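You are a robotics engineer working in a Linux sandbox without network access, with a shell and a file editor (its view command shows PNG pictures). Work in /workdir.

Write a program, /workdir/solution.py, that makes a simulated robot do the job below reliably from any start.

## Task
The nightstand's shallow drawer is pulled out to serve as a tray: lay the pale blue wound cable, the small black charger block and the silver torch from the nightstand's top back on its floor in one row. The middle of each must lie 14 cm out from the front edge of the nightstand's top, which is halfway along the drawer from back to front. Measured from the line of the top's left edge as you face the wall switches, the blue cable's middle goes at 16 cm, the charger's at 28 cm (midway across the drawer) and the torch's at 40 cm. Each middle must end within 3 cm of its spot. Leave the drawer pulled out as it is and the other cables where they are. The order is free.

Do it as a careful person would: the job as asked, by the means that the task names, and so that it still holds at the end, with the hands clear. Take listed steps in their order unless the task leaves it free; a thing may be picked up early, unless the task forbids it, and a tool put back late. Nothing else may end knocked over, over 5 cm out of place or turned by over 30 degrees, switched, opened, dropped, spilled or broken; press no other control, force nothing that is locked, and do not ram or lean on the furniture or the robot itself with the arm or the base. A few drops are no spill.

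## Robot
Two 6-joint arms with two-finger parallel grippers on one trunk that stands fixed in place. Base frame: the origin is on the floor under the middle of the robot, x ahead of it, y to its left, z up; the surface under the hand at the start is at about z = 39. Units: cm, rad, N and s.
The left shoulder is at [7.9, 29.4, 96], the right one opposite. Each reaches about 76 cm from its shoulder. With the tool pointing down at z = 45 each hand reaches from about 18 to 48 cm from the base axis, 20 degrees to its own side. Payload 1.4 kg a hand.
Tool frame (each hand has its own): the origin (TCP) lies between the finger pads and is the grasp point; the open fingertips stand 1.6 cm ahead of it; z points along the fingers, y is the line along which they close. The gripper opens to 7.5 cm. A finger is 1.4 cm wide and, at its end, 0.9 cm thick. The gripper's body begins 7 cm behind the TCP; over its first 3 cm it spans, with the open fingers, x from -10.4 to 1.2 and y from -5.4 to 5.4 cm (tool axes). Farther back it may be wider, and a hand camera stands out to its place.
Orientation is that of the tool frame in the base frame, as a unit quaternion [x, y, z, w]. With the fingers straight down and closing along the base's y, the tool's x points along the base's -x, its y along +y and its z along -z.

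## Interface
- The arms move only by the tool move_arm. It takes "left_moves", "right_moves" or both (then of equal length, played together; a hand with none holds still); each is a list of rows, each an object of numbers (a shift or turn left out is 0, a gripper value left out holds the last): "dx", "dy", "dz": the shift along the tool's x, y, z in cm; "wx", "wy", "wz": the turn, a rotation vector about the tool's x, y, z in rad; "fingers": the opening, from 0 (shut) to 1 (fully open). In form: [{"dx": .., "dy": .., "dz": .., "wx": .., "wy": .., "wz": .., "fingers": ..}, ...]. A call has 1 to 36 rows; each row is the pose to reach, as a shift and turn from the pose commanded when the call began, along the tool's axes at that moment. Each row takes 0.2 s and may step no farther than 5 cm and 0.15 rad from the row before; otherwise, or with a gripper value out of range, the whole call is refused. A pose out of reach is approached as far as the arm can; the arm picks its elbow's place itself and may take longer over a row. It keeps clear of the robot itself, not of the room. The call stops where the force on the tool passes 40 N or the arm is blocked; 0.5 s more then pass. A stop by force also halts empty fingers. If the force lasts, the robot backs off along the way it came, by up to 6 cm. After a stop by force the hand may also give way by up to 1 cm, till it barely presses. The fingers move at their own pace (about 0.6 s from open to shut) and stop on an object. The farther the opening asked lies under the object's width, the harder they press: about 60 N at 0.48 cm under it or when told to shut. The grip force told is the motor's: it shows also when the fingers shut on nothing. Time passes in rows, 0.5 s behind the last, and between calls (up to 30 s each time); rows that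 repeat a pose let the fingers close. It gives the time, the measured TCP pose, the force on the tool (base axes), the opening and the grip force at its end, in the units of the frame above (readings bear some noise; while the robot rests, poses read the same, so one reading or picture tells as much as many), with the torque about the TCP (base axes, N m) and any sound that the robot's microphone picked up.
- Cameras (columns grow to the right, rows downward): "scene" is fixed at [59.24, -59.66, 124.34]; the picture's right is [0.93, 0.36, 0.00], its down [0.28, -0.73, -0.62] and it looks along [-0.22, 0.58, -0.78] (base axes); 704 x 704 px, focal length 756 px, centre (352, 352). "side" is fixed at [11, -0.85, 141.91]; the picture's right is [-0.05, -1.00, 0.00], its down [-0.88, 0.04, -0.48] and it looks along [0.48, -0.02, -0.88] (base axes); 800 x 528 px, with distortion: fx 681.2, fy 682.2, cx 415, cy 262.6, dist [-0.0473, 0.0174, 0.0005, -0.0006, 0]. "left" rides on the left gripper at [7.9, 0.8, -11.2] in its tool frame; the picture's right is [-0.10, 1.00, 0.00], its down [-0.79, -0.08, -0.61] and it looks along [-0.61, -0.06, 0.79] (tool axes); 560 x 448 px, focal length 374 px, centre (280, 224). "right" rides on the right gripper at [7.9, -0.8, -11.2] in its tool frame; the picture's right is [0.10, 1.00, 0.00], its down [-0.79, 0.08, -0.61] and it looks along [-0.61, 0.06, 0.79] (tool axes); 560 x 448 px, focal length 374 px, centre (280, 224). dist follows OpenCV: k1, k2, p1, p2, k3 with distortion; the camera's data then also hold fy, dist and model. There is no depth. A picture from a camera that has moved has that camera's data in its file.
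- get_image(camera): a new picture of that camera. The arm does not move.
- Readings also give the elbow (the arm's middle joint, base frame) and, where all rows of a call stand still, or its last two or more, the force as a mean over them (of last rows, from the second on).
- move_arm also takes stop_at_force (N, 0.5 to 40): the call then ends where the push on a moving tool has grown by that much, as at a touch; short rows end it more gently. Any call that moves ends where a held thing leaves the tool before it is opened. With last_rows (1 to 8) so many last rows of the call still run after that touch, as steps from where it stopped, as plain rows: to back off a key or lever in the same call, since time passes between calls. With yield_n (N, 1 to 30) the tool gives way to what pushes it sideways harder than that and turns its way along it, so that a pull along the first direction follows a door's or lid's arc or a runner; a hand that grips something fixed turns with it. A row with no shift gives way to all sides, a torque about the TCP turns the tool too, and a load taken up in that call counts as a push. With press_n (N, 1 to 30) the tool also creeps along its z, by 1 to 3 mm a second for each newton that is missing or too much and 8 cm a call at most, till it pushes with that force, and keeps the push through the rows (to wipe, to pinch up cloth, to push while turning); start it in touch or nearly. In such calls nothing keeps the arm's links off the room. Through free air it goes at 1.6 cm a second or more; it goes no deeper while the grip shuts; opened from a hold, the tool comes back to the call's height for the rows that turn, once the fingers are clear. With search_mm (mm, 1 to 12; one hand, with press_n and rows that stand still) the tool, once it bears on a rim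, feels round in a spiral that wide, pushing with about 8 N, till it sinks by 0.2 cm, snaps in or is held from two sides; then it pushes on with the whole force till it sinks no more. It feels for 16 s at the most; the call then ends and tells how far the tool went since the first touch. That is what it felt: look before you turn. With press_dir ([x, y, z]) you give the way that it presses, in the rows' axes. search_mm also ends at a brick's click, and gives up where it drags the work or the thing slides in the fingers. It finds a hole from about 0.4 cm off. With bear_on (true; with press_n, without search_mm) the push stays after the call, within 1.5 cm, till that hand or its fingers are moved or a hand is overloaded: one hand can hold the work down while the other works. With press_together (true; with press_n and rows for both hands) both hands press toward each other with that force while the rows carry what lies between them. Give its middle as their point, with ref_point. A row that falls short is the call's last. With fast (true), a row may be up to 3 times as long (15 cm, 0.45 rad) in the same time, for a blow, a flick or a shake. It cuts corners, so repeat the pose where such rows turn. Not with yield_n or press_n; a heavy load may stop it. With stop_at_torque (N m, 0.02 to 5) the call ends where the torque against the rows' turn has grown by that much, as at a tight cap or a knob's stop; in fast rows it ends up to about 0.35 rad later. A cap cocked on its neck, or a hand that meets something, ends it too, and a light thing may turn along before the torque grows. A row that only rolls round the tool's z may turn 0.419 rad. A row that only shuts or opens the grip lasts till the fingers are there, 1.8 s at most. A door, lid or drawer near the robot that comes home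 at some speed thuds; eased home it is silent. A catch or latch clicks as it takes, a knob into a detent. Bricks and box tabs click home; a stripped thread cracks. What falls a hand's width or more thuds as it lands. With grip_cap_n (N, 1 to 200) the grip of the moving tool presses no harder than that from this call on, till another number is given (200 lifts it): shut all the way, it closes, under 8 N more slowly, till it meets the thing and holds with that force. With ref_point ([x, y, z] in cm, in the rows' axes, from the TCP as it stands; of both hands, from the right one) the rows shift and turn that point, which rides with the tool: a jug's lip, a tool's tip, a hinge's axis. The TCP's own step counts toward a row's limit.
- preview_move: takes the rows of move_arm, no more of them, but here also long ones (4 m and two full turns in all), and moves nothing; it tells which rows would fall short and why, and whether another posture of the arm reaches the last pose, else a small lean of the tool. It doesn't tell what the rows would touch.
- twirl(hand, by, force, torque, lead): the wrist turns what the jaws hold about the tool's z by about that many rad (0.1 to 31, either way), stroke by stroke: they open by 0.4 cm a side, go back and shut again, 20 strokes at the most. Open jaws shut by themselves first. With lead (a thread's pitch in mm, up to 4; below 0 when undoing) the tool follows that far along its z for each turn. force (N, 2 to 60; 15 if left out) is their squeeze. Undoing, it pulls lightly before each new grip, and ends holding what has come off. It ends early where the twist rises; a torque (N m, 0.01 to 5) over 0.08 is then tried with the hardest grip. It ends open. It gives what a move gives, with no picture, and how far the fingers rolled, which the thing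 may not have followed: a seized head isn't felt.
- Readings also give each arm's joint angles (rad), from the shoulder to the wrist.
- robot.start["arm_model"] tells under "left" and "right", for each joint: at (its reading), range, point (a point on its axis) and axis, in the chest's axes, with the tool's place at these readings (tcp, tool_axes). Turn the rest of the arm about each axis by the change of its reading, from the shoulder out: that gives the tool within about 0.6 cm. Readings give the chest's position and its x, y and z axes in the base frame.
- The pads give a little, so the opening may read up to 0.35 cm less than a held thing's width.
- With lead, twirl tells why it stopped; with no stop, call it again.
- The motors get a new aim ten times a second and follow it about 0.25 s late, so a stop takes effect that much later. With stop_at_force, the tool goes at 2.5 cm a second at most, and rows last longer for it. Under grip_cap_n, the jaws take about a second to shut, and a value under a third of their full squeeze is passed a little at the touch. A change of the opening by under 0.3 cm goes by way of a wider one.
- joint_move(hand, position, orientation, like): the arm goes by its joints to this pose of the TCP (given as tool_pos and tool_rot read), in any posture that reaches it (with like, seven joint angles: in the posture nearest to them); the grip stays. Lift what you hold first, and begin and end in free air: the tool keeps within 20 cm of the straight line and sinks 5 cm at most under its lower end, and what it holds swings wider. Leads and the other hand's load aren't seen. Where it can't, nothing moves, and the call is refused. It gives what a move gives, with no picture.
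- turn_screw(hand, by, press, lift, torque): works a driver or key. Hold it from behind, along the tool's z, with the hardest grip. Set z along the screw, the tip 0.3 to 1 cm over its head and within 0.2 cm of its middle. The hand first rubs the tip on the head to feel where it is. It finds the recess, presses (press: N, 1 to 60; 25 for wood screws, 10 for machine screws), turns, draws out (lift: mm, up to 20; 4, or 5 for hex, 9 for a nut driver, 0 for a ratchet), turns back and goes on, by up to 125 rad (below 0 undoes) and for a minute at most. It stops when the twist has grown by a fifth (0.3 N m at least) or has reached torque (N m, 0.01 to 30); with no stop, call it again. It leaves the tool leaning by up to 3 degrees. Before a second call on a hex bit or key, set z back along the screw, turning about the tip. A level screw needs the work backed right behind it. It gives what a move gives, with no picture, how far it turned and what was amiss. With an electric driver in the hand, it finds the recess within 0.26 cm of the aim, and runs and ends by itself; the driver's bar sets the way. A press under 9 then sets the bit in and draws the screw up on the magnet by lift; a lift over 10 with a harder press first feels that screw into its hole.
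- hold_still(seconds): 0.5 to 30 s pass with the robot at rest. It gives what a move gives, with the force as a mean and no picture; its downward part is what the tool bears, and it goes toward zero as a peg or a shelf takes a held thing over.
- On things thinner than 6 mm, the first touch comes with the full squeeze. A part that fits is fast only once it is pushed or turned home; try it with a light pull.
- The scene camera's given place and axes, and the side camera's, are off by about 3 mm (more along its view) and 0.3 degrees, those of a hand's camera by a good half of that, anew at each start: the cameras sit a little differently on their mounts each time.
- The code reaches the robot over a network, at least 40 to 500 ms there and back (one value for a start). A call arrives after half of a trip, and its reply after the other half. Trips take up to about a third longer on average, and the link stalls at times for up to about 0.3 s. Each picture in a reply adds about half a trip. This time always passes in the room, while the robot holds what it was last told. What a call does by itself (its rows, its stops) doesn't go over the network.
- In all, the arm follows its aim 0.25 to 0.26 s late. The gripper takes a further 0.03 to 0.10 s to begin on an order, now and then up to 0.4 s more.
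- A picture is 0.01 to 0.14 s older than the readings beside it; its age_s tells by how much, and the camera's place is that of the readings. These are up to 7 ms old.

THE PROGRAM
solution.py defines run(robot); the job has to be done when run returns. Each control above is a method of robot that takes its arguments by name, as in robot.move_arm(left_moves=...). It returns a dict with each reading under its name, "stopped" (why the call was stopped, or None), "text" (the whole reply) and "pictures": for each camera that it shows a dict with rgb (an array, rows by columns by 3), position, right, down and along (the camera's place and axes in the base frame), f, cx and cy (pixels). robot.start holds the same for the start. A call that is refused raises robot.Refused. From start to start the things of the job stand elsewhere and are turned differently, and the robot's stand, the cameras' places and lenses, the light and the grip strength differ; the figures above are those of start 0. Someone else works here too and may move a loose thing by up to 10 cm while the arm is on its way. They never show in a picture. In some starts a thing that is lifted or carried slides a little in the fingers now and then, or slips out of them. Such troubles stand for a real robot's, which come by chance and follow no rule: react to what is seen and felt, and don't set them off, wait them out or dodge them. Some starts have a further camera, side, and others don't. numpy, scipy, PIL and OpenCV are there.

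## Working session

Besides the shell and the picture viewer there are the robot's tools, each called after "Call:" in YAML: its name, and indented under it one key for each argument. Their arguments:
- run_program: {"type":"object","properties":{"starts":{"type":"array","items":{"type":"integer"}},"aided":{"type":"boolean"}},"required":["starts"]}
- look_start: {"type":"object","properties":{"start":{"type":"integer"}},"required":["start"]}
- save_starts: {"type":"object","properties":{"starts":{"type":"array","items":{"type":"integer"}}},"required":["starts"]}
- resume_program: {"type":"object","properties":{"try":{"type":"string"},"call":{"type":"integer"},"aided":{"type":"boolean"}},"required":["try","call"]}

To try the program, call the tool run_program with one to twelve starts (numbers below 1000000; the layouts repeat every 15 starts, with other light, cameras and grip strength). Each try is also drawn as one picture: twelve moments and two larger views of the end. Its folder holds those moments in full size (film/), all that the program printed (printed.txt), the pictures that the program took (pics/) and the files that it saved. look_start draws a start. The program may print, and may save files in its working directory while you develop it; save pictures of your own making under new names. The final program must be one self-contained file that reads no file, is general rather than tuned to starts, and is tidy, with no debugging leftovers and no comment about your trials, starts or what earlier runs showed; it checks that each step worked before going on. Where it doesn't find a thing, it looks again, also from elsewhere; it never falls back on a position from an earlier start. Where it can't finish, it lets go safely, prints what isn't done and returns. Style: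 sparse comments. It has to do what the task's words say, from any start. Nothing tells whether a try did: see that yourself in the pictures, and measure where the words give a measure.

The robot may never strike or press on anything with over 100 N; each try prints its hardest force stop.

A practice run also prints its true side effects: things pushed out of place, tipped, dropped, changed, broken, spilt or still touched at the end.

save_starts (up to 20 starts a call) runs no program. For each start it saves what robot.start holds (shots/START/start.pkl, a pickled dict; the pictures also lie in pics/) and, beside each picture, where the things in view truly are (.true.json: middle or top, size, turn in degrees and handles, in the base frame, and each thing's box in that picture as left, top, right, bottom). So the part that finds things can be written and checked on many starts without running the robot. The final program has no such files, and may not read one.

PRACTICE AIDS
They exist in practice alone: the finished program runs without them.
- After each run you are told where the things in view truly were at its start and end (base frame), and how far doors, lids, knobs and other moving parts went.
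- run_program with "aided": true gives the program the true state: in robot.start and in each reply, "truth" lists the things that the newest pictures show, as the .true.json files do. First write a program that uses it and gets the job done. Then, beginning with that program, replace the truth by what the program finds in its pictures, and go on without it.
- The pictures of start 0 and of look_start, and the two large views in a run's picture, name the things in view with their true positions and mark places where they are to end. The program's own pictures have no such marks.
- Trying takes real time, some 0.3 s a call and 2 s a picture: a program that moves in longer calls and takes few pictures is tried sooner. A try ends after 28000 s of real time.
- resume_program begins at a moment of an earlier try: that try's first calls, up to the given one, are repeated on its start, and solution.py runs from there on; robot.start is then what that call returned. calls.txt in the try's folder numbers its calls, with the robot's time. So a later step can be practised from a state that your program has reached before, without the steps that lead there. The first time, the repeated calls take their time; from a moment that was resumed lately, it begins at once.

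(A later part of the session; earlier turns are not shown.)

```bash
cd /workdir; sed -n 1,420p solution.py
```

```text
"""Lays the blue cable, the charger and the torch in a row in the nightstand's open drawer."""
import itertools
from dataclasses import dataclass

import cv2
import numpy as np
from scipy import ndimage, optimize
from scipy.spatial.transform import Rotation

# Lengths are in cm, angles in degrees.
# Nightstand frame: origin under the middle of the top's front edge, x to the wall, y to the left.
TOP_Z, FLOOR_Z = 52.0, 39.0
TOP = (0.0, 43.0, -28.0, 28.0)
FLOOR = (-28.2, 0.0, -23.55, 23.55)
PANEL = (-30.0, -28.2, -25.3, 25.3)
LEFT_SIDE = (-28.2, 0.0, 23.55, 25.0)
RIGHT_SIDE = (-28.2, 0.0, -25.0, -23.55)
PANEL_Z, SIDE_Z = 49.6, 48.2
SOLIDS = [(TOP, TOP_Z), (FLOOR, FLOOR_Z), (PANEL, PANEL_Z), (LEFT_SIDE, SIDE_Z), (RIGHT_SIDE, SIDE_Z),
          ((43.0, 99.0, -99.0, 99.0), 199.0),   # wall
          ((-99.0, 43.0, 31.0, 99.0), 59.0),    # left bed
          ((-99.0, 43.0, -99.0, -38.0), 58.0),  # right bed
          ((-2.0, 43.0, 34.0, 99.0), 90.0), ((0.0, 43.0, -99.0, -42.0), 105.0)]  # pillows
CLUTTER_HEIGHT = 2.8

ROW_OUT = 14.0
FROM_LEFT = {"torch": 40.0, "cable": 16.0, "charger": 28.0}
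GOOD_ENOUGH, SURELY_WITHIN = 1.7, 2.5  # of the 3 cm allowed, the rest is left for errors of sight
ROUNDS = 20
THINNEST_GRIP, THICKEST_GRIP = 1.9, 6.5

HANDS = ("left", "right")
ARM_AXIS = {"left": np.array([6.0, 30.0]), "right": np.array([6.0, -30.0])}
SHOULDER_OUT, SHOULDER_Z = 2.0, 96.0
SHOULDER_STOP = 1.99  # rad; the sagging arm meets its stop before the reading does
UPPER_ARM, FOREARM, WRIST_LINK = 26.4, 25.23, 7.4
TRUNK_FRONT = 22.0  # the forearm stays ahead of this
WRIST_IN_TOOL = np.array([-4.4, 0.0, -16.63])
FULL_GAP = 7.5
PAD_AHEAD = 0.4  # the wedge-shaped fingers bear this far ahead of the TCP
FINGERS_DOWN = Rotation.from_quat([0, 1, 0, 0])
MAX_TILT = 52
CARRY_Z, TRAVEL_Z, STATION_Z = 60.0, 63.0, 86.0
AHEAD, ASIDE = -20, 100  # bearings from the arm's axis, outward: over the drawer, and out of the cameras' sight
HOVER, CLOSE = 6.0, 2.6
TOUCH_LAG = 1.1  # the joints' friction alone holds the hand less far above its aim


def wrap(angle):
    return (angle + 180.0) % 360.0 - 180.0


def turned(xy, angle):
    c, s = np.cos(np.radians(angle)), np.sin(np.radians(angle))
    xy = np.asarray(xy, float)
    return np.stack([c * xy[..., 0] - s * xy[..., 1], s * xy[..., 0] + c * xy[..., 1]], -1)


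@dataclass
class Frame:
    """A level frame: where the nightstand stands, or where a thing's middle lies on the surface z."""
    xy: np.ndarray
    yaw: float
    z: float = 0.0

    def to_base(self, points):
        points = np.array(points, float)
        points[..., :2] = turned(points[..., :2], self.yaw) + self.xy
        points[..., 2:] += self.z
        return points

    def from_base(self, points):
        points = np.array(points, float)
        points[..., :2] = turned(points[..., :2] - self.xy, -self.yaw)
        points[..., 2:] -= self.z
        return points


def block(x0, x1, y0, y1, z0, z1):
    return np.array(list(itertools.product((x0, x1), (y0, y1), (z0, z1))), float)


def drum(*sections):
    """A round body along x, from (x, radius) sections that each rest on the surface."""
    a = np.radians(np.arange(0, 360, 30))
    return np.vstack([np.c_[np.full(len(a), x), r * np.cos(a), r + r * np.sin(a)] for x, r in sections])


def lump(x, y, rx, ry, z0, z1):
    a = np.radians(np.arange(0, 360, 36))
    rings = ((0.7, z0), (1.0, (z0 + z1) / 2), (0.7, z1))
    return np.vstack([np.c_[x + k * rx * np.cos(a), y + k * ry * np.sin(a), np.full(len(a), z)] for k, z in rings])


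def chamfered(x0, x1, y0, y1, z0, z1, cut):
    return np.vstack([block(x0 + a, x1 - a, y0 + b, y1 - b, z0 + c, z1 - c) for a, b, c in cut * (1 - np.eye(3))])


# Convex parts of each thing, about its middle, with x along its length.
SHAPES = {
    "torch": [drum((-8.35, 1.6), (2.3, 1.75)), drum((2.3, 1.75), (4.3, 2.15), (8.35, 2.2))],
    "cable": [lump(-1.9, 0.9, 1.7, 1.75, 0.0, 2.1), lump(2.1, 1.0, 1.75, 1.65, 0.0, 2.1),
              lump(0.0, 0.9, 1.2, 1.2, 0.0, 2.2), block(-3.6, -2.4, -2.15, 0.15, 1.2, 1.9),
              np.vstack([block(0.1, 0.6, -1.35, -0.25, 0.1, 0.8), block(2.9, 3.4, -2.35, -1.15, 0.1, 0.7)])],
    "charger": [chamfered(-2.9, 1.3, -1.8, 1.8, 0.0, 2.3, 0.25)],
}
# Ways to hold each thing: the point gripped, the hand's turn from the thing's x, the width there, a cost.
GRIPS = {
    "torch": [((x, 0.0), turn, 3.4 + abs(turn) / 25, cost + (turn / 7) ** 2) for turn in (-15, 0, 15)
              for x, cost in ((-1.5, 1), (-2.5, 0), (-3.5, 1.2), (-4.5, 3), (-6, 4), (-7, 6), (-7.6, 12),
                              (-8.2, 20), (-8.8, 30))],
    "cable": [((-0.5 - turn / 38, 0.4), turn, 4.2 + abs(turn) / 24, (turn / 18) ** 2) for turn in range(-45, 46, 9)]
    + [((x, 0.2), 0, 5.0, 12.0) for x in (-1.8, 1.8)],
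    "charger": [((-0.8, 0.0), turn, 3.6 + abs(turn) / 22, (turn / 10) ** 2) for turn in range(-30, 31, 10)]
    + [((-2.2, 0.0), 0, 3.6, 9.0), ((0.0, 0.0), 90, 5.8, 10.0)],
}
LEANS = {"torch": range(-21, 22, 7), "cable": range(-8, 9, 4), "charger": range(-8, 9, 4)}
DIP = {"torch": 0, "cable": 4, "charger": 0}  # a lean that keeps a finger from riding over the cable's low plug
SQUEEZE = {"torch": 200, "cable": 20, "charger": 200}  # N
LONGEST_LEVER = 5.0  # gripped farther from its middle, a thing is drawn nearer instead of lifted


# A tool pose is (x, y, z, heading, tilt, lean): fingers down, then leaned about the heading,
# tilted toward it, and closing across it.
def rotation(pose):
    angles = np.asarray(pose, float)[..., 3:] * (1, -1, 1)
    return Rotation.from_euler("ZYX", angles, degrees=True) * FINGERS_DOWN


def raised(pose, height):
    return pose + np.array([0, 0, height, 0, 0, 0])


def reach_margin(hand, poses):
    """How far inside the arm's limits the poses lie, in cm or a like measure of angle."""
    axes = rotation(poses).as_matrix()
    wrist = poses[:, :3] + axes @ WRIST_IN_TOOL
    out = wrist[:, :2] - ARM_AXIS[hand]
    radius = np.linalg.norm(out, axis=1)
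    out = np.c_[out / radius[:, None], np.zeros(len(poses))]
    across = np.cross([0, 0, 1], out)
    pitch = np.arctan2(axes[:, 2, 2], (axes[:, :, 2] * out).sum(1))
    link = out * np.cos(pitch)[:, None] + np.outer(np.sin(pitch), [0, 0, 1])
    roll = np.arccos(np.clip((np.cross(across, link) * axes[:, :, 0]).sum(1), -1, 1))
    r = radius - SHOULDER_OUT - WRIST_LINK * np.cos(pitch)
    z = wrist[:, 2] - SHOULDER_Z - WRIST_LINK * np.sin(pitch)
    span, slope = np.hypot(r, z), np.arctan2(z, r)
    upper = slope + np.arccos(np.clip((UPPER_ARM**2 + span**2 - FOREARM**2) / (2 * UPPER_ARM * span), -1, 1))
    fore = slope - np.arccos(np.clip((FOREARM**2 + span**2 - UPPER_ARM**2) / (2 * FOREARM * span), -1, 1))
    bend = fore - pitch
    inward = np.degrees(np.arctan2(out[:, 1], out[:, 0])) * -np.sign(ARM_AXIS[hand][1])
    lowest = np.interp(inward, (49, 55, 63), (-0.46, -0.28, -0.16))  # the upper arm has to clear the trunk
    off_trunk = wrist[:, 0] - WRIST_LINK * link[:, 0] - TRUNK_FRONT
    return np.min([51.3 - span, 15 * (upper - lowest), off_trunk, 10 * (2.05 - roll),
                   10 * (1.77 - bend), 10 * (bend + 1.29)], axis=0)


def reachable(hand, pose):
    """The pose, tilted or drawn in as little as brings it within reach."""
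    inward = ARM_AXIS[hand] - pose[:2]
    inward /= np.linalg.norm(inward)
    changes = sorted(itertools.product(np.arange(0, 5, 0.25), range(-8, 9, 2)), key=lambda c: 8 * c[0] + abs(c[1]))
    poses = pose + np.array([(*inward * draw, 0, 0, tilt, 0) for draw, tilt in changes])
    return poses[np.argmax((reach_margin(hand, poses) > 0) & (poses[:, 4] <= MAX_TILT))]


def twist(hand, poses):
    out = poses[..., :2] - ARM_AXIS[hand]
    return wrap(poses[..., 3] - np.degrees(np.arctan2(out[..., 1], out[..., 0])))


def between(hand, start, goal, shares):
    """Poses at these shares of the way, which swings round the arm's axis."""
    ends = []
    for pose in (start, goal):
        x, y = pose[:2] - ARM_AXIS[hand]
        ends.append(np.r_[np.hypot(x, y), np.degrees(np.arctan2(y, x)), pose[2], twist(hand, pose), pose[4:]])
    poses = ends[0] + np.outer(shares, ends[1] - ends[0])
    poses[:, 3] += poses[:, 1]
    poses[:, :2] = ARM_AXIS[hand] + turned(poses[:, :1] * (1, 0), poses[:, 1])
    return poses


def tip_depth(poses, gap):
    """How far the lowest corner of the fingertips lies under the TCP."""
    up = np.abs(rotation(poses).as_matrix()[..., 2, :])
    return 0.7 * up[..., 0] + (gap / 2 + 0.9) * up[..., 1] + 1.6 * up[..., 2]


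def strain(hand, poses, margin):
    return 3 * np.maximum(1.6 - margin, 0) + (twist(hand, poses) / 90) ** 2


def hand_balls(gap):
    """Balls (x, y, z, radius) in the tool frame that cover the fingers, the body and the camera."""
    finger = [(0.3, 0.45, 0.8, 0.5), (-0.6, 0.45, 0.6, 0.5), (0.2, 0.5, -1.0, 0.6), (-2.3, 0.5, -1.0, 0.6),
              (0.2, 0.7, -3.5, 0.8), (-4.6, 0.7, -3.2, 0.8), (-7.2, 0.8, -4.8, 0.8), (-9.7, 0.8, -5.6, 0.8)]
    balls = [(x, side * (gap / 2 + y), z, r) for x, y, z, r in finger for side in (1, -1)]
    balls += [(x, y, z, 1.0) for x in (0.3, -4.6, -9.5) for y in (-4.5, 0, 4.5) for z in (-7.8, -10)]
    balls += [(8.3, -0.8, -12, 1.7), (8.3, 0.8, -12, 1.7), (4.5, 0, -12.2, 1.2), (-4.4, 0, -16.6, 4.0)]
    return np.array(balls)


CELL = 0.25
MAP_X, MAP_Y = np.arange(-32, 45, CELL), np.arange(-30, 30, CELL)
MAP = np.stack(np.meshgrid(MAP_X, MAP_Y, indexing="ij"), -1)
ON_TOP = MAP[..., 0] > 0


def within(xy, rectangle, margin=0.0):
    x0, x1, y0, y1 = rectangle
    x, y = xy[..., 0], xy[..., 1]
    return (x > x0 + margin) & (x < x1 - margin) & (y > y0 + margin) & (y < y1 - margin)


def cells(xy):
    return (np.clip(np.rint((xy[..., 0] - MAP_X[0]) / CELL).astype(int), 0, len(MAP_X) - 1),
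            np.clip(np.rint((xy[..., 1] - MAP_Y[0]) / CELL).astype(int), 0, len(MAP_Y) - 1))


def spot(stand, name):
    return stand.to_base([-ROW_OUT, TOP[3] - FROM_LEFT[name]])


class Room:
    """Distances to the furniture and to the loose things that lie on it."""

    def __init__(self, stand, clutter):
        self.stand = stand
        self.to_clutter = ndimage.distance_transform_edt(~clutter) * CELL

    def distance(self, points):
        p = self.stand.from_base(points)
        x, y, z = p[..., 0], p[..., 1], p[..., 2]
        above = z - np.where(x > 0, TOP_Z, FLOOR_Z) - CLUTTER_HEIGHT
        nearest = np.hypot(self.to_clutter[cells(p)], np.maximum(above, 0))
        for (x0, x1, y0, y1), height in SOLIDS:
            gaps = np.stack([np.maximum(x0 - x, x - x1), np.maximum(y0 - y, y - y1), z - height])
            nearest = np.minimum(nearest, np.linalg.norm(np.maximum(gaps, 0), axis=0) + np.minimum(gaps.max(0), 0))
        return nearest

    def crowding(self, poses, gap):
        """How much of the clearance that the hand's pose errors call for is missing."""
        balls = hand_balls(gap)
        centres = np.einsum("nij,kj->nki", rotation(poses).as_matrix(), balls[:, :3]) + poses[:, None, :3]
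        centres[..., 2] += balls[:, 2] > 0  # the fingertips are meant to come down to the surface
        wanted = 0.6 + 0.11 * np.hypot(balls[:, 0], balls[:, 2])
        return np.maximum(wanted + balls[:, 3] - self.distance(centres), 0).max(1)

    def squeeze(self, outlines, ground):
        """How far outlines come within a finger's width of other things and the rim of their ground."""
        p = self.stand.from_base(outlines)
        x, y = p[..., 0], p[..., 1]
        free = np.min([self.to_clutter[cells(p)], x - ground[0], ground[1] - x, y - ground[2], ground[3] - y], axis=0)
        return np.maximum(2.0 - free.min(1), 0)


@dataclass
class Grasp:
    hand: str
    pose: np.ndarray
    gap: float
    held: Frame  # how the thing lies once the fingers have squared it
    cost: float


def grasps(room, name, place, failed):
    """Reachable ways to take the thing, best first; poses like those that failed come later."""
    found = []
    waist = np.vstack(SHAPES[name])[:, 2].mean()
    slants = np.array(list(itertools.product(range(-16, MAX_TILT + 1, 4), LEANS[name])), float)
    for (point, turn, width, cost), flip, hand in itertools.product(GRIPS[name], (0, 180), HANDS):
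        heading, squared = wrap(place.yaw + turn + flip), place.yaw + (turn if turn < 90 else 0)
        held = Frame(place.to_base(point) - turned(point, squared), squared, place.z)
        for gap in sorted({min(width + spare, FULL_GAP) for spare in (1.6, 2.4, 3.2)}):
            poses = np.c_[np.tile([*place.to_base(point), 0, heading], (len(slants), 1)), slants]
            heights = 0.25 + tip_depth(poses, gap)
            poses[:, 2] = place.z + heights
            ahead = PAD_AHEAD + (heights - waist) * np.tan(np.radians(poses[:, 4]))
            poses[:, :2] -= np.outer(ahead, turned((1, 0), heading))
            margin = np.minimum(reach_margin(hand, poses), reach_margin(hand, raised(poses, HOVER)))
            poses, margin = poses[margin > 0], margin[margin > 0]
            if not len(poses):
                continue
            crowding = room.crowding(poses, gap)
            lean = (poses[:, 5] - (-DIP[name] if flip else DIP[name])) / max(LEANS[name])
            costs = (cost + (poses[:, 4] / 20) ** 2 + 10 * lean**2
                     + strain(hand, poses, margin) + 8 * crowding + 1.5 * (width + 3.2 - gap) ** 2)
            for pose in failed:
                costs += 6 * np.exp(-((wrap(poses - pose) / (2, 2, 2, 20, 8, 10)) ** 2).sum(1))
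            found += [Grasp(hand, poses[i], gap, held, costs[i]) for i in np.argsort(costs)[:2] if crowding[i] < 1.3]
    return sorted(found, key=lambda grasp: grasp.cost)


def best_release(room, name, grasp, level, middles, turns, costs):
    """Of these ways to lay the held thing on that level, the one that costs least with its risks."""
    held = grasp.held
    poses = np.tile(raised(grasp.pose, level - held.z), (len(middles), 1))
    poses[:, :2] = middles + turned(grasp.pose[:2] - held.xy, turns)
    poses[:, 3] = wrap(poses[:, 3] + turns)
    margin = np.minimum(*(reach_margin(grasp.hand, raised(poses, h)) for h in (0, CARRY_Z - level - 1)))
    keep = margin > 0.3
    if not keep.any():
        return np.inf, None
    poses, middles, turns, margin = poses[keep], middles[keep], turns[keep], margin[keep]
    hull = cv2.convexHull(np.vstack(SHAPES[name])[:, :2].astype(np.float32))[:, 0]
    outline = np.vstack([hull + share * (np.roll(hull, 1, axis=0) - hull) for share in (0, 0.25, 0.5, 0.75)])
    squeeze = room.squeeze(middles[:, None] + turned(outline[None], (held.yaw + turns)[:, None]),
                           TOP if level == TOP_Z else FLOOR)
    crowding = room.crowding(poses, grasp.gap)
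    costs = costs[keep] + 12 * crowding + 4 * squeeze + strain(grasp.hand, poses, margin) + np.abs(turns) / 90
    costs[(crowding > 1.3) | (squeeze > 1.7)] = np.inf
    for i in np.argsort(costs)[:min(np.isfinite(costs).sum(), 60)]:
        way = between(grasp.hand, grasp.pose, poses[i], np.linspace(0.1, 0.9, 9))
        way[:, 2] = CARRY_Z
        if reach_margin(grasp.hand, way).min() > 0:
            return costs[i], poses[i]
    return np.inf, None


def into_drawer(room, name, grasp):
    """Lays the thing on its spot or else, to be taken up anew, as near as the hand has room."""
    steps = (0, 0.7, -0.7, 2, -2, 4, -4, 6, -6)
    options = np.array(list(itertools.product(steps, (*steps, 8, -8), range(-180, 180, 10))), float)
    off, turns = np.linalg.norm(options[:, :2], axis=1), options[:, 2]
    askew = np.sin(np.radians(grasp.held.yaw + turns - room.stand.yaw)) ** 2 * (name == "torch")
    detour = (5 if grasp.held.z == TOP_Z else 12) + 0.3 * off + 0.8 * np.maximum(options[:, 0], 0) + askew
    costs = np.where(off < 1.2, 2 * off + 14 * askew, detour)
    return best_release(room, name, grasp, FLOOR_Z, spot(room.stand, name) + options[:, :2], turns, costs)


def drawn_nearer(room, name, grasp):
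    """Draws the thing over the top toward its front edge."""
    options = np.array(list(itertools.product((4, 6, 8), range(-30, 31, 10))), float)
    middles = grasp.held.xy - turned(options[:, :1] * (1, 0), room.stand.yaw + options[:, 1])
    costs = 20 - options[:, 0] + (options[:, 1] / 20) ** 2
    return best_release(room, name, grasp, TOP_Z, middles, np.zeros(len(options)), costs)


@dataclass
class Move:
    name: str
    grasp: Grasp
    release: np.ndarray
    cost: float

    @property
    def final_yaw(self):
        return self.grasp.held.yaw + self.release[3] - self.grasp.pose[3]


def plan(room, name, place, failed):
    """The best move of the thing toward its spot, or None."""
    best, least = None, np.inf
    for grasp in grasps(room, name, place, failed)[:30]:
        liftable = np.linalg.norm(grasp.pose[:2] - grasp.held.xy) < LONGEST_LEVER
        if grasp.cost < least and (liftable or place.z == TOP_Z):
            cost, release = (into_drawer if liftable else drawn_nearer)(room, name, grasp)
            if grasp.cost + cost < least:
                least = grasp.cost + cost
                best = Move(name, grasp, release, least)
    return best


WOODWORK = [block(*TOP, 20.0, TOP_Z), block(*PANEL, 37.8, PANEL_Z), block(*LEFT_SIDE, 38.0, SIDE_Z),
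            block(*RIGHT_SIDE, 38.0, SIDE_Z), block(*FLOOR, 38.0, FLOOR_Z), block(43.0, 45.0, -42.7, 28.7, 20.0, 124.0)]
DRAWER_MOUTH = np.array([(x, y, z) for x, z in ((FLOOR[0], PANEL_Z), (FLOOR[1], SIDE_Z)) for y in FLOOR[2:]])
FINGER = np.vstack([block(-0.8, 0.8, -0.15, 0.95, 0.0, 1.8), block(-10.4, 1.3, -0.15, 2.3, -7.0, -5.0)])
PALM = block(-10.4, 1.6, -5.6, 5.6, -10.0, -6.6)
LEAST_MATCH = {"torch": 0.6, "cable": 0.45, "charger": 0.6}
PRONGS = np.array([[(x, y, 1.15) for x in (1.8, 2.1, 2.4, 2.7) for y in (-0.7, -0.55, 0.55, 0.7)]])


def ramp(values, low, high):
    return np.clip((values - low) / (high - low), 0, 1)


def blurred(image, sigma):
    return cv2.GaussianBlur(image, (0, 0), sigma)


def grown(mask, radius):
    size = 2 * round(radius) + 1
    return cv2.dilate(mask.astype(np.uint8), cv2.getStructuringElement(cv2.MORPH_ELLIPSE, (size, size)))


def filled(outlines, shape):
    mask = np.zeros(shape, np.uint8)
    for outline in outlines:
        cv2.fillConvexPoly(mask, np.rint(outline * 16).astype(np.int32), 1, cv2.LINE_8, 4)
    return mask


def climb(score, start, steps):
    """The highest score near start, and the parameters that give it."""
    simplex = start + np.vstack([np.zeros(len(start)), np.diag(steps)])
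    best = optimize.minimize(lambda p: -score(p), start, method="Nelder-Mead",
                             options=dict(initial_simplex=simplex, xatol=0.05, fatol=np.inf, maxfev=200))
    return -best.fun, best.x


def highest(results):
    return max(results, key=lambda result: result[0])


def peaks(scores, count, spacing):
    found = np.argwhere(scores == ndimage.maximum_filter(scores, spacing))
    return found[np.argsort(-scores[tuple(found.T)])[:count]]


def surface(stand, height):
    """The map's cells as points at that height over the top and the drawer's floor."""
    return stand.to_base(np.dstack([MAP, np.where(ON_TOP, TOP_Z, FLOOR_Z) + height]))


class View:
    """A picture with its camera, and how much each pixel looks like wood or like one of the things."""

    def __init__(self, picture, arm=None):
        self.position = np.array(picture["position"], float)
```

```bash
cd /workdir; sed -n 420,916p solution.py
```

```text
        self.position = np.array(picture["position"], float)
        self.axes = np.array([picture[key] for key in ("right", "down", "along")], float)
        self.focal = np.array([picture["f"], picture.get("fy", picture["f"])])
        self.centre = np.array([picture["cx"], picture["cy"]]) - 0.5
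        self.distortion = picture.get("dist", [0.0] * 5)
        red, green, blue = cv2.split(np.log(blurred(picture["rgb"].astype(np.float32), 0.7) + 6))
        plain = red - green <= max(0.25, np.percentile(red - green, 10))
        redness = red - green - np.median((red - green)[plain])
        self.wood = ramp(redness, 0.17, 0.35)
        wooden = self.wood >= self.wood.max()
        tint = blue - red - np.median((blue - red)[plain])
        bluish = ramp(tint, 0.09, 0.2)
        light = green - np.median(red[wooden])
        self.looks = {"cable": (1 - self.wood) * bluish,
                      "torch": (1 - self.wood) * (1 - bluish) * ramp(light, -0.25, 0.15),
                      "charger": (1 - self.wood) * (1 - bluish) * ramp(light - 2 * tint, 0.3, 0.0)}
        self.free = np.ones_like(self.wood)
        self.pivot, self.play, self.slack = self.position, 0.4, 0.25
        if arm:
            finger = FINGER + (0, arm.gap / 2, 0)
            parts = [rotation(arm.pose).apply(part) + arm.pose[:3] for part in (finger, finger * (1, -1, 1), PALM)]
            self.free -= self.silhouette(parts)
            self.pivot, self.play, self.slack = arm.pose[:3], 3.0, 0.75
            mirrored = redness / max(np.median(redness[wooden]), 0.5)  # from near, the torch's flanks mirror the wood
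            self.looks["torch"] = ramp(mirrored, 0.75, 0.45) * (1 - bluish) * ramp(light, -0.5, -0.1)
        self.shows = {TOP_Z: self.free, FLOOR_Z: self.free}

    def project(self, points):
        p = (points - self.position) @ self.axes.T
        depth = np.maximum(p[..., 2], 0.5)
        x, y = p[..., 0] / depth, p[..., 1] / depth
        k1, k2, p1, p2, k3 = self.distortion
        r = np.minimum(x * x + y * y, 1.2)
        gain = 1 + r * (k1 + r * (k2 + r * k3))
        bent = [x * gain + 2 * p1 * x * y + p2 * (r + 2 * x * x), y * gain + p1 * (r + 2 * y * y) + 2 * p2 * x * y]
        return np.clip(np.stack(bent, -1) * self.focal + self.centre, -30000, 30000).astype(np.float32)

    def scale(self, point):
        return self.focal[0] / max((point - self.position) @ self.axes[2], 8.0)

    def sample(self, image, points, corner=(0, 0)):
        return cv2.remap(image, self.project(points) - np.float32(corner), None, cv2.INTER_LINEAR)

    def outlines(self, parts):
        return [cv2.convexHull(self.project(part))[:, 0] for part in parts]

    def silhouette(self, parts):
        return filled(self.outlines(parts), self.wood.shape)

    def woodwork(self, stand):
        return self.silhouette([stand.to_base(part) for part in WOODWORK])

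    def edges(self, sigma):
        """Weights that add up highest over a silhouette that covers the wood and runs along its rim."""
        around = blurred(self.wood * self.free, sigma) / (blurred(self.free, sigma) + 1e-3)
        return ((self.wood - around) / sigma + 0.03 * (around > 0.95)) * self.free

    def align(self, stand, marks=None):
        """Turns the camera within its play till it sees the nightstand, and the marks on it, where they are."""
        position, axes = self.position, self.axes

        def fit(angles, edges):
            turn = Rotation.from_rotvec(angles @ axes, degrees=True)
            self.position, self.axes = self.pivot + turn.apply(position - self.pivot), turn.apply(axes)
            score = (edges[0] * self.woodwork(stand)).sum() - 4 * (angles @ angles) / self.play**2
            if marks is not None and len(marks):
                score -= self.sample(edges[0], marks[None]).sum() * (CELL * self.scale(marks.mean(0))) ** 2
            return score

        grid = np.linspace(-2, 2, 9) * self.play
        _, best = search(fit, [self], grid, grid, 3 + 2 * self.play)
        fit(best, [self.wood])
        top = self.silhouette([stand.to_base(WOODWORK[0])])
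        mouth = self.silhouette([stand.to_base(DRAWER_MOUTH)])
        lid = self.silhouette([stand.to_base(block(*TOP, TOP_Z, TOP_Z))])
        self.shows = {TOP_Z: self.free * (top | self.woodwork(stand)), FLOOR_Z: self.free * (mouth > lid)}
        return self

    def mapped(self, image, stand, height):
        """The image laid onto the map, with zero where the surface is out of sight."""
        points = surface(stand, height)
        on_top, on_floor = (self.sample(image * self.shows[z], points) for z in (TOP_Z, FLOOR_Z))
        return on_top * within(MAP, TOP) + on_floor * within(MAP, FLOOR)

    def match(self, name, place, level, close_up=False):
        """Up to 1 where the thing's silhouette is filled with its colour and the rim round it is not."""
        outlines = self.outlines([place.to_base(part) for part in SHAPES[name]])
        rim = max(round(0.8 * self.scale(place.to_base([0, 0, 1]))), 2)
        corners = np.vstack(outlines)
        low = np.maximum(corners.min(0).astype(int) - rim, 0)
        high = np.minimum(corners.max(0).astype(int) + rim + 2, self.wood.shape[::-1])
        if (high <= low).any():
            return 0.0
        window = np.s_[low[1]:high[1], low[0]:high[0]]
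        shown, look = self.shows[level][window], self.looks[name][window]
        body = filled([outline - low for outline in outlines], shown.shape)
        inside, around = body * shown, (cv2.blur(body * 255, (2 * rim + 1,) * 2) * (1 - body)) * shown
        whole = max(body.sum(), 1 if close_up else 0.7 * sum(map(cv2.contourArea, outlines)))
        contrast = (inside * look).sum() / (inside.sum() + 1) - (around * look).sum() / (around.sum() + 1)
        if name == "charger":
            contrast += 0.1 * self.sample(1 - self.wood[window], place.to_base(PRONGS), low).mean()
        return max(contrast, 0.0) * min(1.3 * inside.sum() / whole, 1.0)


def search(fit, views, xs, ys, sigma):
    """The three parameters at which fit(parameters, edges of the views) is highest: first on a grid, then finely."""
    coarse, fine = ([view.edges(s) for view in views] for s in (sigma, 3))
    scores = np.array([[fit(np.array([x, y, 0.0]), coarse) for y in ys] for x in xs])
    steps = np.full(3, xs[1] - xs[0])
    results = []
    for i, j in peaks(scores, 3, 3):
        _, rough = climb(lambda p: fit(p, coarse), np.array([xs[i], ys[j], 0.0]), steps)
        results.append(climb(lambda p: fit(p, fine), rough, steps / 3))
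    return highest(results)


def fit_stand(views, xs, ys):
    def fit(p, edges):
        return sum((edge * view.woodwork(Frame(p[:2], p[2]))).sum() for view, edge in zip(views, edges))

    return search(fit, views, xs, ys, 8)[1]


def find_stand(fixed, moving):
    """Where the nightstand stands: roughly by all views together, then by each fixed camera. None if unseen."""
    rough = fit_stand(fixed + moving, np.arange(38, 67, 1.5), np.arange(-15, 15.5, 1.5))
    near = np.linspace(-3, 3, 5)
    fits = [fit_stand([view], rough[0] + near, rough[1] + near) for view in fixed]
    mean = np.mean([p for p in fits if np.linalg.norm((p - rough)[:2]) < 5] or [rough], axis=0)
    stand = Frame(mean[:2], mean[2])
    seen = any(((view.wood - 0.3) * view.woodwork(stand)).sum() > 0 for view in fixed + moving)
    return stand if seen else None


def candidates(view, stand, name):
    """The likeliest places of the thing, by its footprint against the view laid onto the map."""
    look = view.mapped(view.looks[name], stand, 1.3)
    yaws, scores = np.arange(0, 180, 15), []
    for yaw in yaws:
        parts = [turned(part[:, :2], yaw)[:, ::-1].astype(np.float32) / CELL + 42 for part in SHAPES[name]]
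        body = filled([cv2.convexHull(part)[:, 0] for part in parts], (85, 85))
        rim = grown(body, 5) - grown(body, 2)
        scores.append(cv2.filter2D(look, -1, body / body.sum() - rim / rim.sum(), borderType=cv2.BORDER_CONSTANT))
    best, which = np.max(scores, 0), np.argmax(scores, 0)
    return [Frame(stand.to_base(MAP[i, j]), stand.yaw + yaws[which[i, j]], TOP_Z if ON_TOP[i, j] else FLOOR_Z)
            for i, j in peaks(best, 2, 25) if best[i, j] > 0.2]


def half_turns(name, place, step):
    """The place, and the same turned on the spot by that step again and again."""
    pivot = np.vstack(SHAPES[name])[:, :2].mean(0)
    return [Frame(place.to_base(pivot) - turned(pivot, place.yaw + turn), place.yaw + turn, place.z)
            for turn in range(0, 360, step)]


def find_thing(views, stand, name, least_match, likely_yaw=None):
    """Where the thing lies, or None if no view shows it well enough."""
    def matches(p, level):
        return [view.match(name, Frame(p[:2], 10 * p[2], level), level) for view in views]

    guesses = [guess for view in views for guess in candidates(view, stand, name)]
    results = [(*climb(lambda p: sum(matches(p, start.z)), np.r_[start.xy, start.yaw / 10], [0.6, 0.6, 1.0]), start.z)
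               for guess in guesses for start in half_turns(name, guess, 90 if name == "charger" else 180)]
    if not results:
        return None
    if likely_yaw is not None:
        results = [(score + 0.03 * len(views) * (abs(wrap(10 * p[2] - likely_yaw)) < 45), p, level)
                   for score, p, level in results]
    _, p, level = highest(results)
    return Frame(p[:2], wrap(10 * p[2]), level) if max(matches(p, level)) > least_match else None


def sight(view, name, place, least_match):
    """Where a hand's camera sees the thing that is expected at the place, or None if it is not near there."""
    def shifted(p):
        return Frame(place.xy + p[:2], place.yaw + 10 * p[2], place.z + p[3])

    def score(p):
        doubt = (p[:2] @ p[:2]) / 1.5**2 + (p[2] / 2) ** 2 + (p[3] / 0.7) ** 2
        return view.match(name, shifted(p), place.z, close_up=True) - 0.012 * doubt

    grid = [np.array([x, y, 0, 0]) for x in np.arange(-3, 3.1, 1.5) for y in np.arange(-3, 3.1, 1.5)]
    value, best = climb(score, max(grid, key=score), [0.6, 0.6, 0.8, 0.4])
    return shifted(best) if value > least_match else None


def clutter(views, stand, name=None, place=None):
    """The map's cells that no view shows to be bare wood, leaving out the thing named."""
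    taken = np.zeros(ON_TOP.shape, bool)
    for height in (0.3, 1.4):
        layer = within(MAP, TOP, 0.8) | within(MAP, FLOOR, 0.8)
        ground = layer.copy()
        for view in views:
            bare = view.wood
            if name:
                own = view.silhouette([place.to_base(part) for part in SHAPES[name]])
                bare = np.maximum(bare, grown(own, (0.8 + view.slack) * view.scale(place.to_base([0, 0, 1]))))
            layer &= grown(ground & (view.mapped(bare, stand, height) < 0.5), view.slack / CELL) > 0
        taken |= layer
    return taken


def landmarks(views, stand):
    """Points on the small loose things that the views show."""
    taken = clutter(views, stand)
    wide = grown(grown(~taken, 3.0 / CELL) == 0, 4.0 / CELL) > 0
    inner = within(MAP, TOP, 3.0) | within(MAP, FLOOR, 3.0)
    return surface(stand, 0.9)[taken & inner & ~wide]


class Arm:
    """One arm. Its aim is the pose last commanded, its pose the one read."""

    def __init__(self, robot, hand):
        self.robot, self.hand = robot, hand
        self.note(robot.start)
        self.aim = self.pose.copy()
        self.parked = False

    def note(self, reply):
        turn = Rotation.from_quat(reply[f"{self.hand}_tool_rot"]) * FINGERS_DOWN.inv()
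        self.pose = np.r_[reply[f"{self.hand}_tool_pos"], turn.as_euler("ZYX", degrees=True) * (1, -1, 1)]
        self.gap = reply[f"{self.hand}_finger_gap"]
        self.joints = reply[f"{self.hand}_joint angles"]

    def command(self, control, goal, **arguments):
        """Gives the robot a call that takes this arm to the goal; false if it did not get there."""
        try:
            reply = control(**arguments)
        except self.robot.Refused as refusal:
            print(f"A move of the {self.hand} arm was refused: {refusal}")
            return False
        self.note(reply)
        short = "out of reach" in reply["text"] and (np.abs(wrap(self.pose - goal)) > (1, 1, 1.5, 3, 3, 3)).any()
        if reply["stopped"] or short:
            print(f"The {self.hand} arm was stopped: {reply['stopped'] or 'out of reach'}")
            self.aim = self.pose.copy()
            self.note(self.robot.hold_still(seconds=1.0))  # the fingers may still be closing
            return False
        self.aim = goal.copy()
        return True

    def path(self, goal, step):
        """Poses from the aim to the goal, eased at both ends."""
        for count in itertools.count(2):
            t = np.linspace(0, 1, count + 1)
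            poses = between(self.hand, self.aim, goal, t - 0.6 * np.sin(2 * np.pi * t) / (2 * np.pi))
            turns = (rotation(poses[:-1]).inv() * rotation(poses[1:])).magnitude()
            if np.linalg.norm(np.diff(poses[:, :3], axis=0), axis=1).max() <= step and turns.max() <= 0.11:
                return poses[1:]

    def follow(self, poses, gaps, **options):
        """Sends the poses as rows; false if the robot stopped on the way."""
        self.parked = False
        for first in range(0, len(poses), 22):
            part = poses[first:first + 22]
            back = rotation(self.aim).inv()
            steps = np.c_[back.apply(part[:, :3] - self.aim[:3]), (back * rotation(part)).as_rotvec()]
            rows = [dict(zip(("dx", "dy", "dz", "wx", "wy", "wz"), step.tolist())) for step in steps]
            for row, gap in zip(rows, gaps[first:]):
                row["fingers"] = float(np.clip(gap / FULL_GAP, 0, 1))
            if not self.command(self.robot.move_arm, part[-1], **{f"{self.hand}_moves": rows}, **options):
                return False
        return True

    def move(self, goal, step=4.5, gap=None):
        poses = self.path(goal, step)
        return self.follow(poses, [] if gap is None else [gap] * len(poses))

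    def touch_down(self, goal):
        """Comes down on the goal in small steps till the hand stops sinking, and eases off.

        Gives the height of the touch over the goal, or None if the arm was stopped.
        """
        height, sinking = self.pose[2] - goal[2], False
        while height > -1.3 and self.joints[1] < SHOULDER_STOP:
            step = 0.7 if height > 2.2 else 0.33
            target = raised(self.aim, -step)
            if height > 2.0:
                target[:2] += np.clip(0.7 * (goal[:2] - self.pose[:2]), -0.7, 0.7)
            if not self.move(target, 0.5):
                return None
            sunk = height - (self.pose[2] - goal[2])
            height -= max(sunk, 0)
            if sunk < 0.4 * step and (sinking and height < 1.3 or self.pose[2] - self.aim[2] > TOUCH_LAG):
                break
            sinking = sinking or sunk > 0.6 * step
        self.rise(goal[2] + height + 0.1)
        return height

    def set_gap(self, gap, lift, **options):
        shares = np.minimum(np.arange(1, 9) / 6, 1)
        poses = np.array([raised(self.aim, lift * share) for share in shares])
        return self.follow(poses, self.gap + (gap - self.gap) * shares, **options)

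    def shut(self, force):
        """Keeps the fingertips near the ground as they close; true if they have taken a proper hold."""
        lift = tip_depth(self.aim, THINNEST_GRIP) - tip_depth(self.aim, self.gap) - 0.3
        self.set_gap(0, lift, grip_cap_n=force)
        return THINNEST_GRIP < self.gap < THICKEST_GRIP

    def let_go(self, gap):
        """Takes the fingertips off the ground as they open."""
        self.set_gap(gap, 0.8)

    @property
    def holding(self):
        return self.gap > 0.5

    def rise(self, z, step=3.0):
        return self.aim[2] >= z or self.move(raised(self.aim, z - self.aim[2]), step)

    def lift(self, z):
        """Lifts the load till it reads that height, a little at first; false if it gives way in the fingers."""
        gap = self.gap
        for height in (min(self.aim[2] + 3.5, z + 1), z + 1):
            if not self.rise(height, 1.5) or abs(self.gap - gap) > 0.3:
                return False
        return self.pose[2] > z - 0.3 or self.rise(self.aim[2] + z - self.pose[2], 1.5)

    def set_down(self, goal):
        """Takes the load over the goal at its present height and lowers it till it rests."""
        height = self.aim[2] - goal[2]
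        return (self.move(raised(goal, height), 1.0 if height < CLOSE else 2.5)
                and self.move(raised(goal, min(height, CLOSE + 1)), 2.0) and self.touch_down(goal) is not None)

    def station(self, bearing):
        bearing *= 1 if self.hand == "left" else -1
        return np.r_[ARM_AXIS[self.hand] + turned([32.0, 0.0], bearing), STATION_Z, bearing, 0.0, 0.0]

    def swing(self, bearing):
        """Goes by the joints, which also makes the aim known again after a stop."""
        goal = self.station(bearing)
        arrived = self.command(self.robot.joint_move, goal, hand=self.hand, position=goal[:3].tolist(),
                               orientation=rotation(goal).as_quat().tolist(), like=list(self.joints))
        self.parked = arrived and bearing == ASIDE
        return arrived

    def park(self):
        """Swings the open hand out of the fixed cameras' sight."""
        if not self.parked:
            self.rise(self.aim[2] + 3 if self.aim[2] < TRAVEL_Z else 0, 1.5)
            self.rise(TRAVEL_Z)
            self.move(self.station(AHEAD), gap=FULL_GAP)
            self.swing(ASIDE)

    def go_over(self, pose):
        if not (self.swing(AHEAD) if self.parked else self.rise(TRAVEL_Z)):
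            return False
        high = raised(pose, max(TRAVEL_Z - pose[2], 1.0))
        return self.move(high, gap=FULL_GAP) and self.move(pose, 3.0)


class Job:
    def __init__(self, robot):
        self.robot = robot
        self.arms = {hand: Arm(robot, hand) for hand in HANDS}
        self.cameras = [camera for camera in ("scene", "side") if camera in robot.start["pictures"]]
        self.stand = None
        self.views = []
        self.places = {}
        self.doubted = {}
        self.yaws = {}
        self.failed = {name: [] for name in FROM_LEFT}
        self.moves = dict.fromkeys(FROM_LEFT, 0)

    def view(self, camera):
        return View(self.robot.get_image(camera=camera)["pictures"][camera], self.arms.get(camera))

    def overviews(self, arm):
        """The drawer and the top, seen from above by the hand's camera."""
        arm.swing(AHEAD)
        y = 14.0 if arm.hand == "left" else -14.0
        views = [self.view(arm.hand) for tilt in (-10, 18) if arm.move(np.array([35.0, y, 87.0, 0, tilt, 0]))]
        arm.park()
        return views

    def survey(self, thorough):
        """Finds the nightstand and the things with the fixed cameras and, if thorough, with the hands' too."""
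        for arm in self.arms.values():
            arm.park()
        fixed = [self.view(camera) for camera in self.cameras]
        moving = [view for arm in self.arms.values() for view in self.overviews(arm)] if thorough else []
        self.stand = self.stand or find_stand(fixed, moving)
        self.places = {}
        if self.stand:
            self.views = [view.align(self.stand) for view in fixed]
            marks = landmarks(self.views, self.stand)
            self.views += [view.align(self.stand, marks) for view in moving]
            self.places = {name: find_thing(self.views, self.stand, name, least - 0.1 * thorough, self.yaws.get(name))
                           for name, least in LEAST_MATCH.items()}

    def miss(self, name):
        """How far the thing lies from its spot, if it is seen on the drawer's floor."""
        place = self.places.get(name)
        return np.linalg.norm(place.xy - spot(self.stand, name)) if place and place.z == FLOOR_Z else np.inf

    def todo(self):
        return [name for name, moves in self.moves.items()
                if self.miss(name) > min(GOOD_ENOUGH + 0.2 * moves, SURELY_WITHIN)]

    def approach(self, name, place, grasp, leeway, least_match):
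        """Brings the open hand round the thing by its camera; gives the pose that it came down on, or None."""
        arm, seen = self.arms[grasp.hand], place
        point = place.from_base(grasp.pose[:2])
        trust = (0.5, 1.0) if name == "torch" else (1.0, 1.0)  # seen end on, the torch's length tells little
        if not arm.go_over(raised(grasp.pose, HOVER)):
            return None
        for height in (CLOSE + 1, CLOSE):
            seen = sight(self.view(arm.hand), name, Frame(seen.xy, seen.yaw, place.z), least_match)
            offset = seen and trust * (place.from_base(seen.to_base(point)) - point)
            if seen is None or np.linalg.norm(offset) > leeway or abs(wrap(seen.yaw - place.yaw)) > 25:
                print(f"The {name} does not lie as the survey showed.")
                return None
            pose = reachable(arm.hand, grasp.pose + np.r_[turned(offset, place.yaw), 0, 0, 0, 0])
            if not (arm.move(raised(pose, arm.aim[2] - pose[2]), 1.0, grasp.gap)
                    and arm.move(raised(pose, height), 1.0)):
                return None
        touch = arm.touch_down(pose)
        if touch is None or touch > 1.8:
            print(f"The hand met something above the {name}.")
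            self.failed[name].append(grasp.pose)
            return None
        return pose

    def transfer(self, move):
        """Carries out the move; false if the thing was not taken up."""
        name, grasp, release = move.name, move.grasp, move.release
        arm, place = self.arms[grasp.hand], self.places[name]
        # A large offset or a poor match may mean that the thing was moved, so it calls for a second survey.
        confirmed = name in self.doubted and np.linalg.norm(self.doubted[name] - place.xy) < 1.0
        self.doubted[name] = place.xy
        leeway, least_match = (5.0, 0.4) if confirmed else (2.8, 0.57)
        pose = self.approach(name, place, grasp, leeway, least_match)
        if pose is None:
            self.failed[name] += [grasp.pose] * int(confirmed)
            return False
        # The arm's own error, as seen at the grasp, turns with it round its axis.
        swing = twist(arm.hand, pose) - pose[3] - twist(arm.hand, release) + release[3]
        shift = turned(pose[:2] - grasp.pose[:2], swing)
        release = reachable(arm.hand, release + np.r_[shift, 0, 0, pose[4] - grasp.pose[4], 0])
        near = place.z == FLOOR_Z and abs(wrap(release[3] - pose[3])) < 35 and np.linalg.norm((release - pose)[:2]) < 9
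        z = arm.pose[2] if release[2] > TOP_Z else pose[2] + 5 if near else CARRY_Z
        del self.doubted[name]
        self.yaws.pop(name, None)
        taken = arm.shut(SQUEEZE[name]) and arm.lift(z)
        if not taken:
            print(f"The fingers got no firm hold of the {name}.")
            self.failed[name].append(grasp.pose)
            if arm.holding and arm.pose[2] > pose[2] + 1.5:
                arm.set_down(pose)
        elif arm.set_down(release):
            self.moves[name] += 1
            self.yaws[name] = move.final_yaw
        elif arm.holding:
            print(f"The way is blocked: the {name} goes back.")
            if not (arm.lift(z) and arm.set_down(pose)) and arm.holding:
                arm.touch_down(raised(arm.aim, FLOOR_Z - arm.aim[2]))
        arm.let_go(grasp.gap)
        return taken

    def next_move(self, names):
        """The torch goes first, as it needs room in the drawer; then whichever is easier to take."""
        moves = [plan(Room(self.stand, clutter(self.views, self.stand, name, place)), name, place, self.failed[name])
                 for name, place in self.places.items() if place and name in names]
        first = "torch" if len(self.failed["torch"]) < 3 else None
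        return min(filter(None, moves), key=lambda move: (move.name != first, move.cost), default=None)

    def work(self):
        failures = 0
        for _ in range(ROUNDS):
            thorough = failures > 1 or len(self.cameras) < 2
            self.survey(thorough)
            todo = self.todo()
            if not todo:
                return
            move = self.next_move(["torch"] if "torch" in todo and not thorough else todo)
            if move:
                failures = 0 if self.transfer(move) else failures + 1
            else:
                failures += 2
            if failures > 7:
                break
        self.survey(True)


def run(robot):
    job = Job(robot)
    job.work()
    for name in FROM_LEFT:
        if not job.places.get(name):
            print(f"Not done: the {name} was not found.")
        elif job.miss(name) == np.inf:
            print(f"Not done: the {name} still lies on the top.")
        else:
            verdict = "Done" if job.miss(name) <= SURELY_WITHIN else "Not done"
            print(f"{verdict}: the {name} lies {job.miss(name):.1f} cm from its spot.")
```

```bash
cd /workdir; for d in runs/042_*; do echo "== $d"; cat $d/printed.txt | head -20; done; cat dev/tr.sh; cat dev/mk.sh
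```

```text
== runs/042_start50022
The torch does not lie as the survey showed.
The fingers got no firm hold of the torch.
The right arm was stopped: stopped in row 1 (right hand): the held thing left the tool; the commanded pose is now the measured one
The left arm was stopped: stopped in row 4 (left hand): the held thing left the tool; the commanded pose is now the measured one
Done: the torch lies 0.3 cm from its spot.
Done: the cable lies 0.4 cm from its spot.
Done: the charger lies 1.0 cm from its spot.
== runs/042_start50023
Done: the torch lies 0.6 cm from its spot.
Done: the cable lies 0.1 cm from its spot.
Done: the charger lies 0.3 cm from its spot.
== runs/042_start50024
The torch does not lie as the survey showed.
Done: the torch lies 1.9 cm from its spot.
Done: the cable lies 0.6 cm from its spot.
Done: the charger lies 0.3 cm from its spot.
== runs/042_start61200
Done: the torch lies 0.2 cm from its spot.
Done: the cable lies 0.7 cm from its spot.
Done: the charger lies 1.3 cm from its spot.
== runs/042_start61201
Done: the torch lies 1.0 cm from its spot.
Done: the cable lies 0.7 cm from its spot.
Done: the charger lies 1.3 cm from its spot.
== runs/042_start61202
The right arm was stopped: stopped in row 14 (right hand): the held thing left the tool; the commanded pose is now the measured one
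Done: the torch lies 1.2 cm from its spot.
Done: the cable lies 0.3 cm from its spot.
Done: the charger lies 0.5 cm from its spot.
== runs/042_start61203
Done: the torch lies 0.3 cm from its spot.
Done: the cable lies 0.1 cm from its spot.
Done: the charger lies 0.2 cm from its spot.
== runs/042_start61204
Done: the torch lies 1.3 cm from its spot.
Done: the cable lies 0.9 cm from its spot.
Done: the charger lies 0.4 cm from its spot.
== runs/042_start61205
The right arm was stopped: stopped in row 14 (right hand): the held thing left the tool; the commanded pose is now the measured one
Done: the torch lies 1.1 cm from its spot.
Done: the cable lies 0.3 cm from its spot.
Done: the charger lies 1.4 cm from its spot.
== runs/042_start61206
Done: the torch lies 0.7 cm from its spot.
Done: the cable lies 1.0 cm from its spot.
Done: the charger lies 0.9 cm from its spot.
== runs/042_start61207
The torch does not lie as the survey showed.
The left arm was stopped: stopped in row 8 (left hand): the held thing left the tool; the commanded pose is now the measured one
Done: the torch lies 0.5 cm from its spot.
Done: the cable lies 0.3 cm from its spot.
Done: the charger lies 1.1 cm from its spot.
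== runs/042_start61208
Done: the torch lies 0.4 cm from its spot.
Done: the cable lies 0.2 cm from its spot.
Done: the charger lies 0.4 cm from its spot.
#!/bin/bash
sed 's/array//g; s/np.float64//g; s/ minf//g; s/  */ /g; s/\[ /[/g; s/ vs truth/ T/; s/[(),'"'"']//g; s/the commanded pose.*//; s/^\( gap [0-9.]*\).*/\1/; s/^\( touch [-0-9.]* \[[^ ]* [^ ]*\).*/\1]/' /workdir/runs/$1/trace.txt | awk '/^ (gap|touch|carry|#)/{printf "%s;", $0; next} {printf "\n%s", $0}' | cut -c1-420; echo
#!/bin/bash
# mk.sh [dev|noside]
cd /workdir/dev
cat p1_head.py p2_see.py p3_arm.py p4_job.py > ../solution.py
if [ -n "$1" ]; then cat dev_tail.py >> ../solution.py; echo "NO_SIDE = $([ $1 = noside ] && echo True || echo False)" >> ../solution.py; fi
python -m py_compile ../solution.py
```

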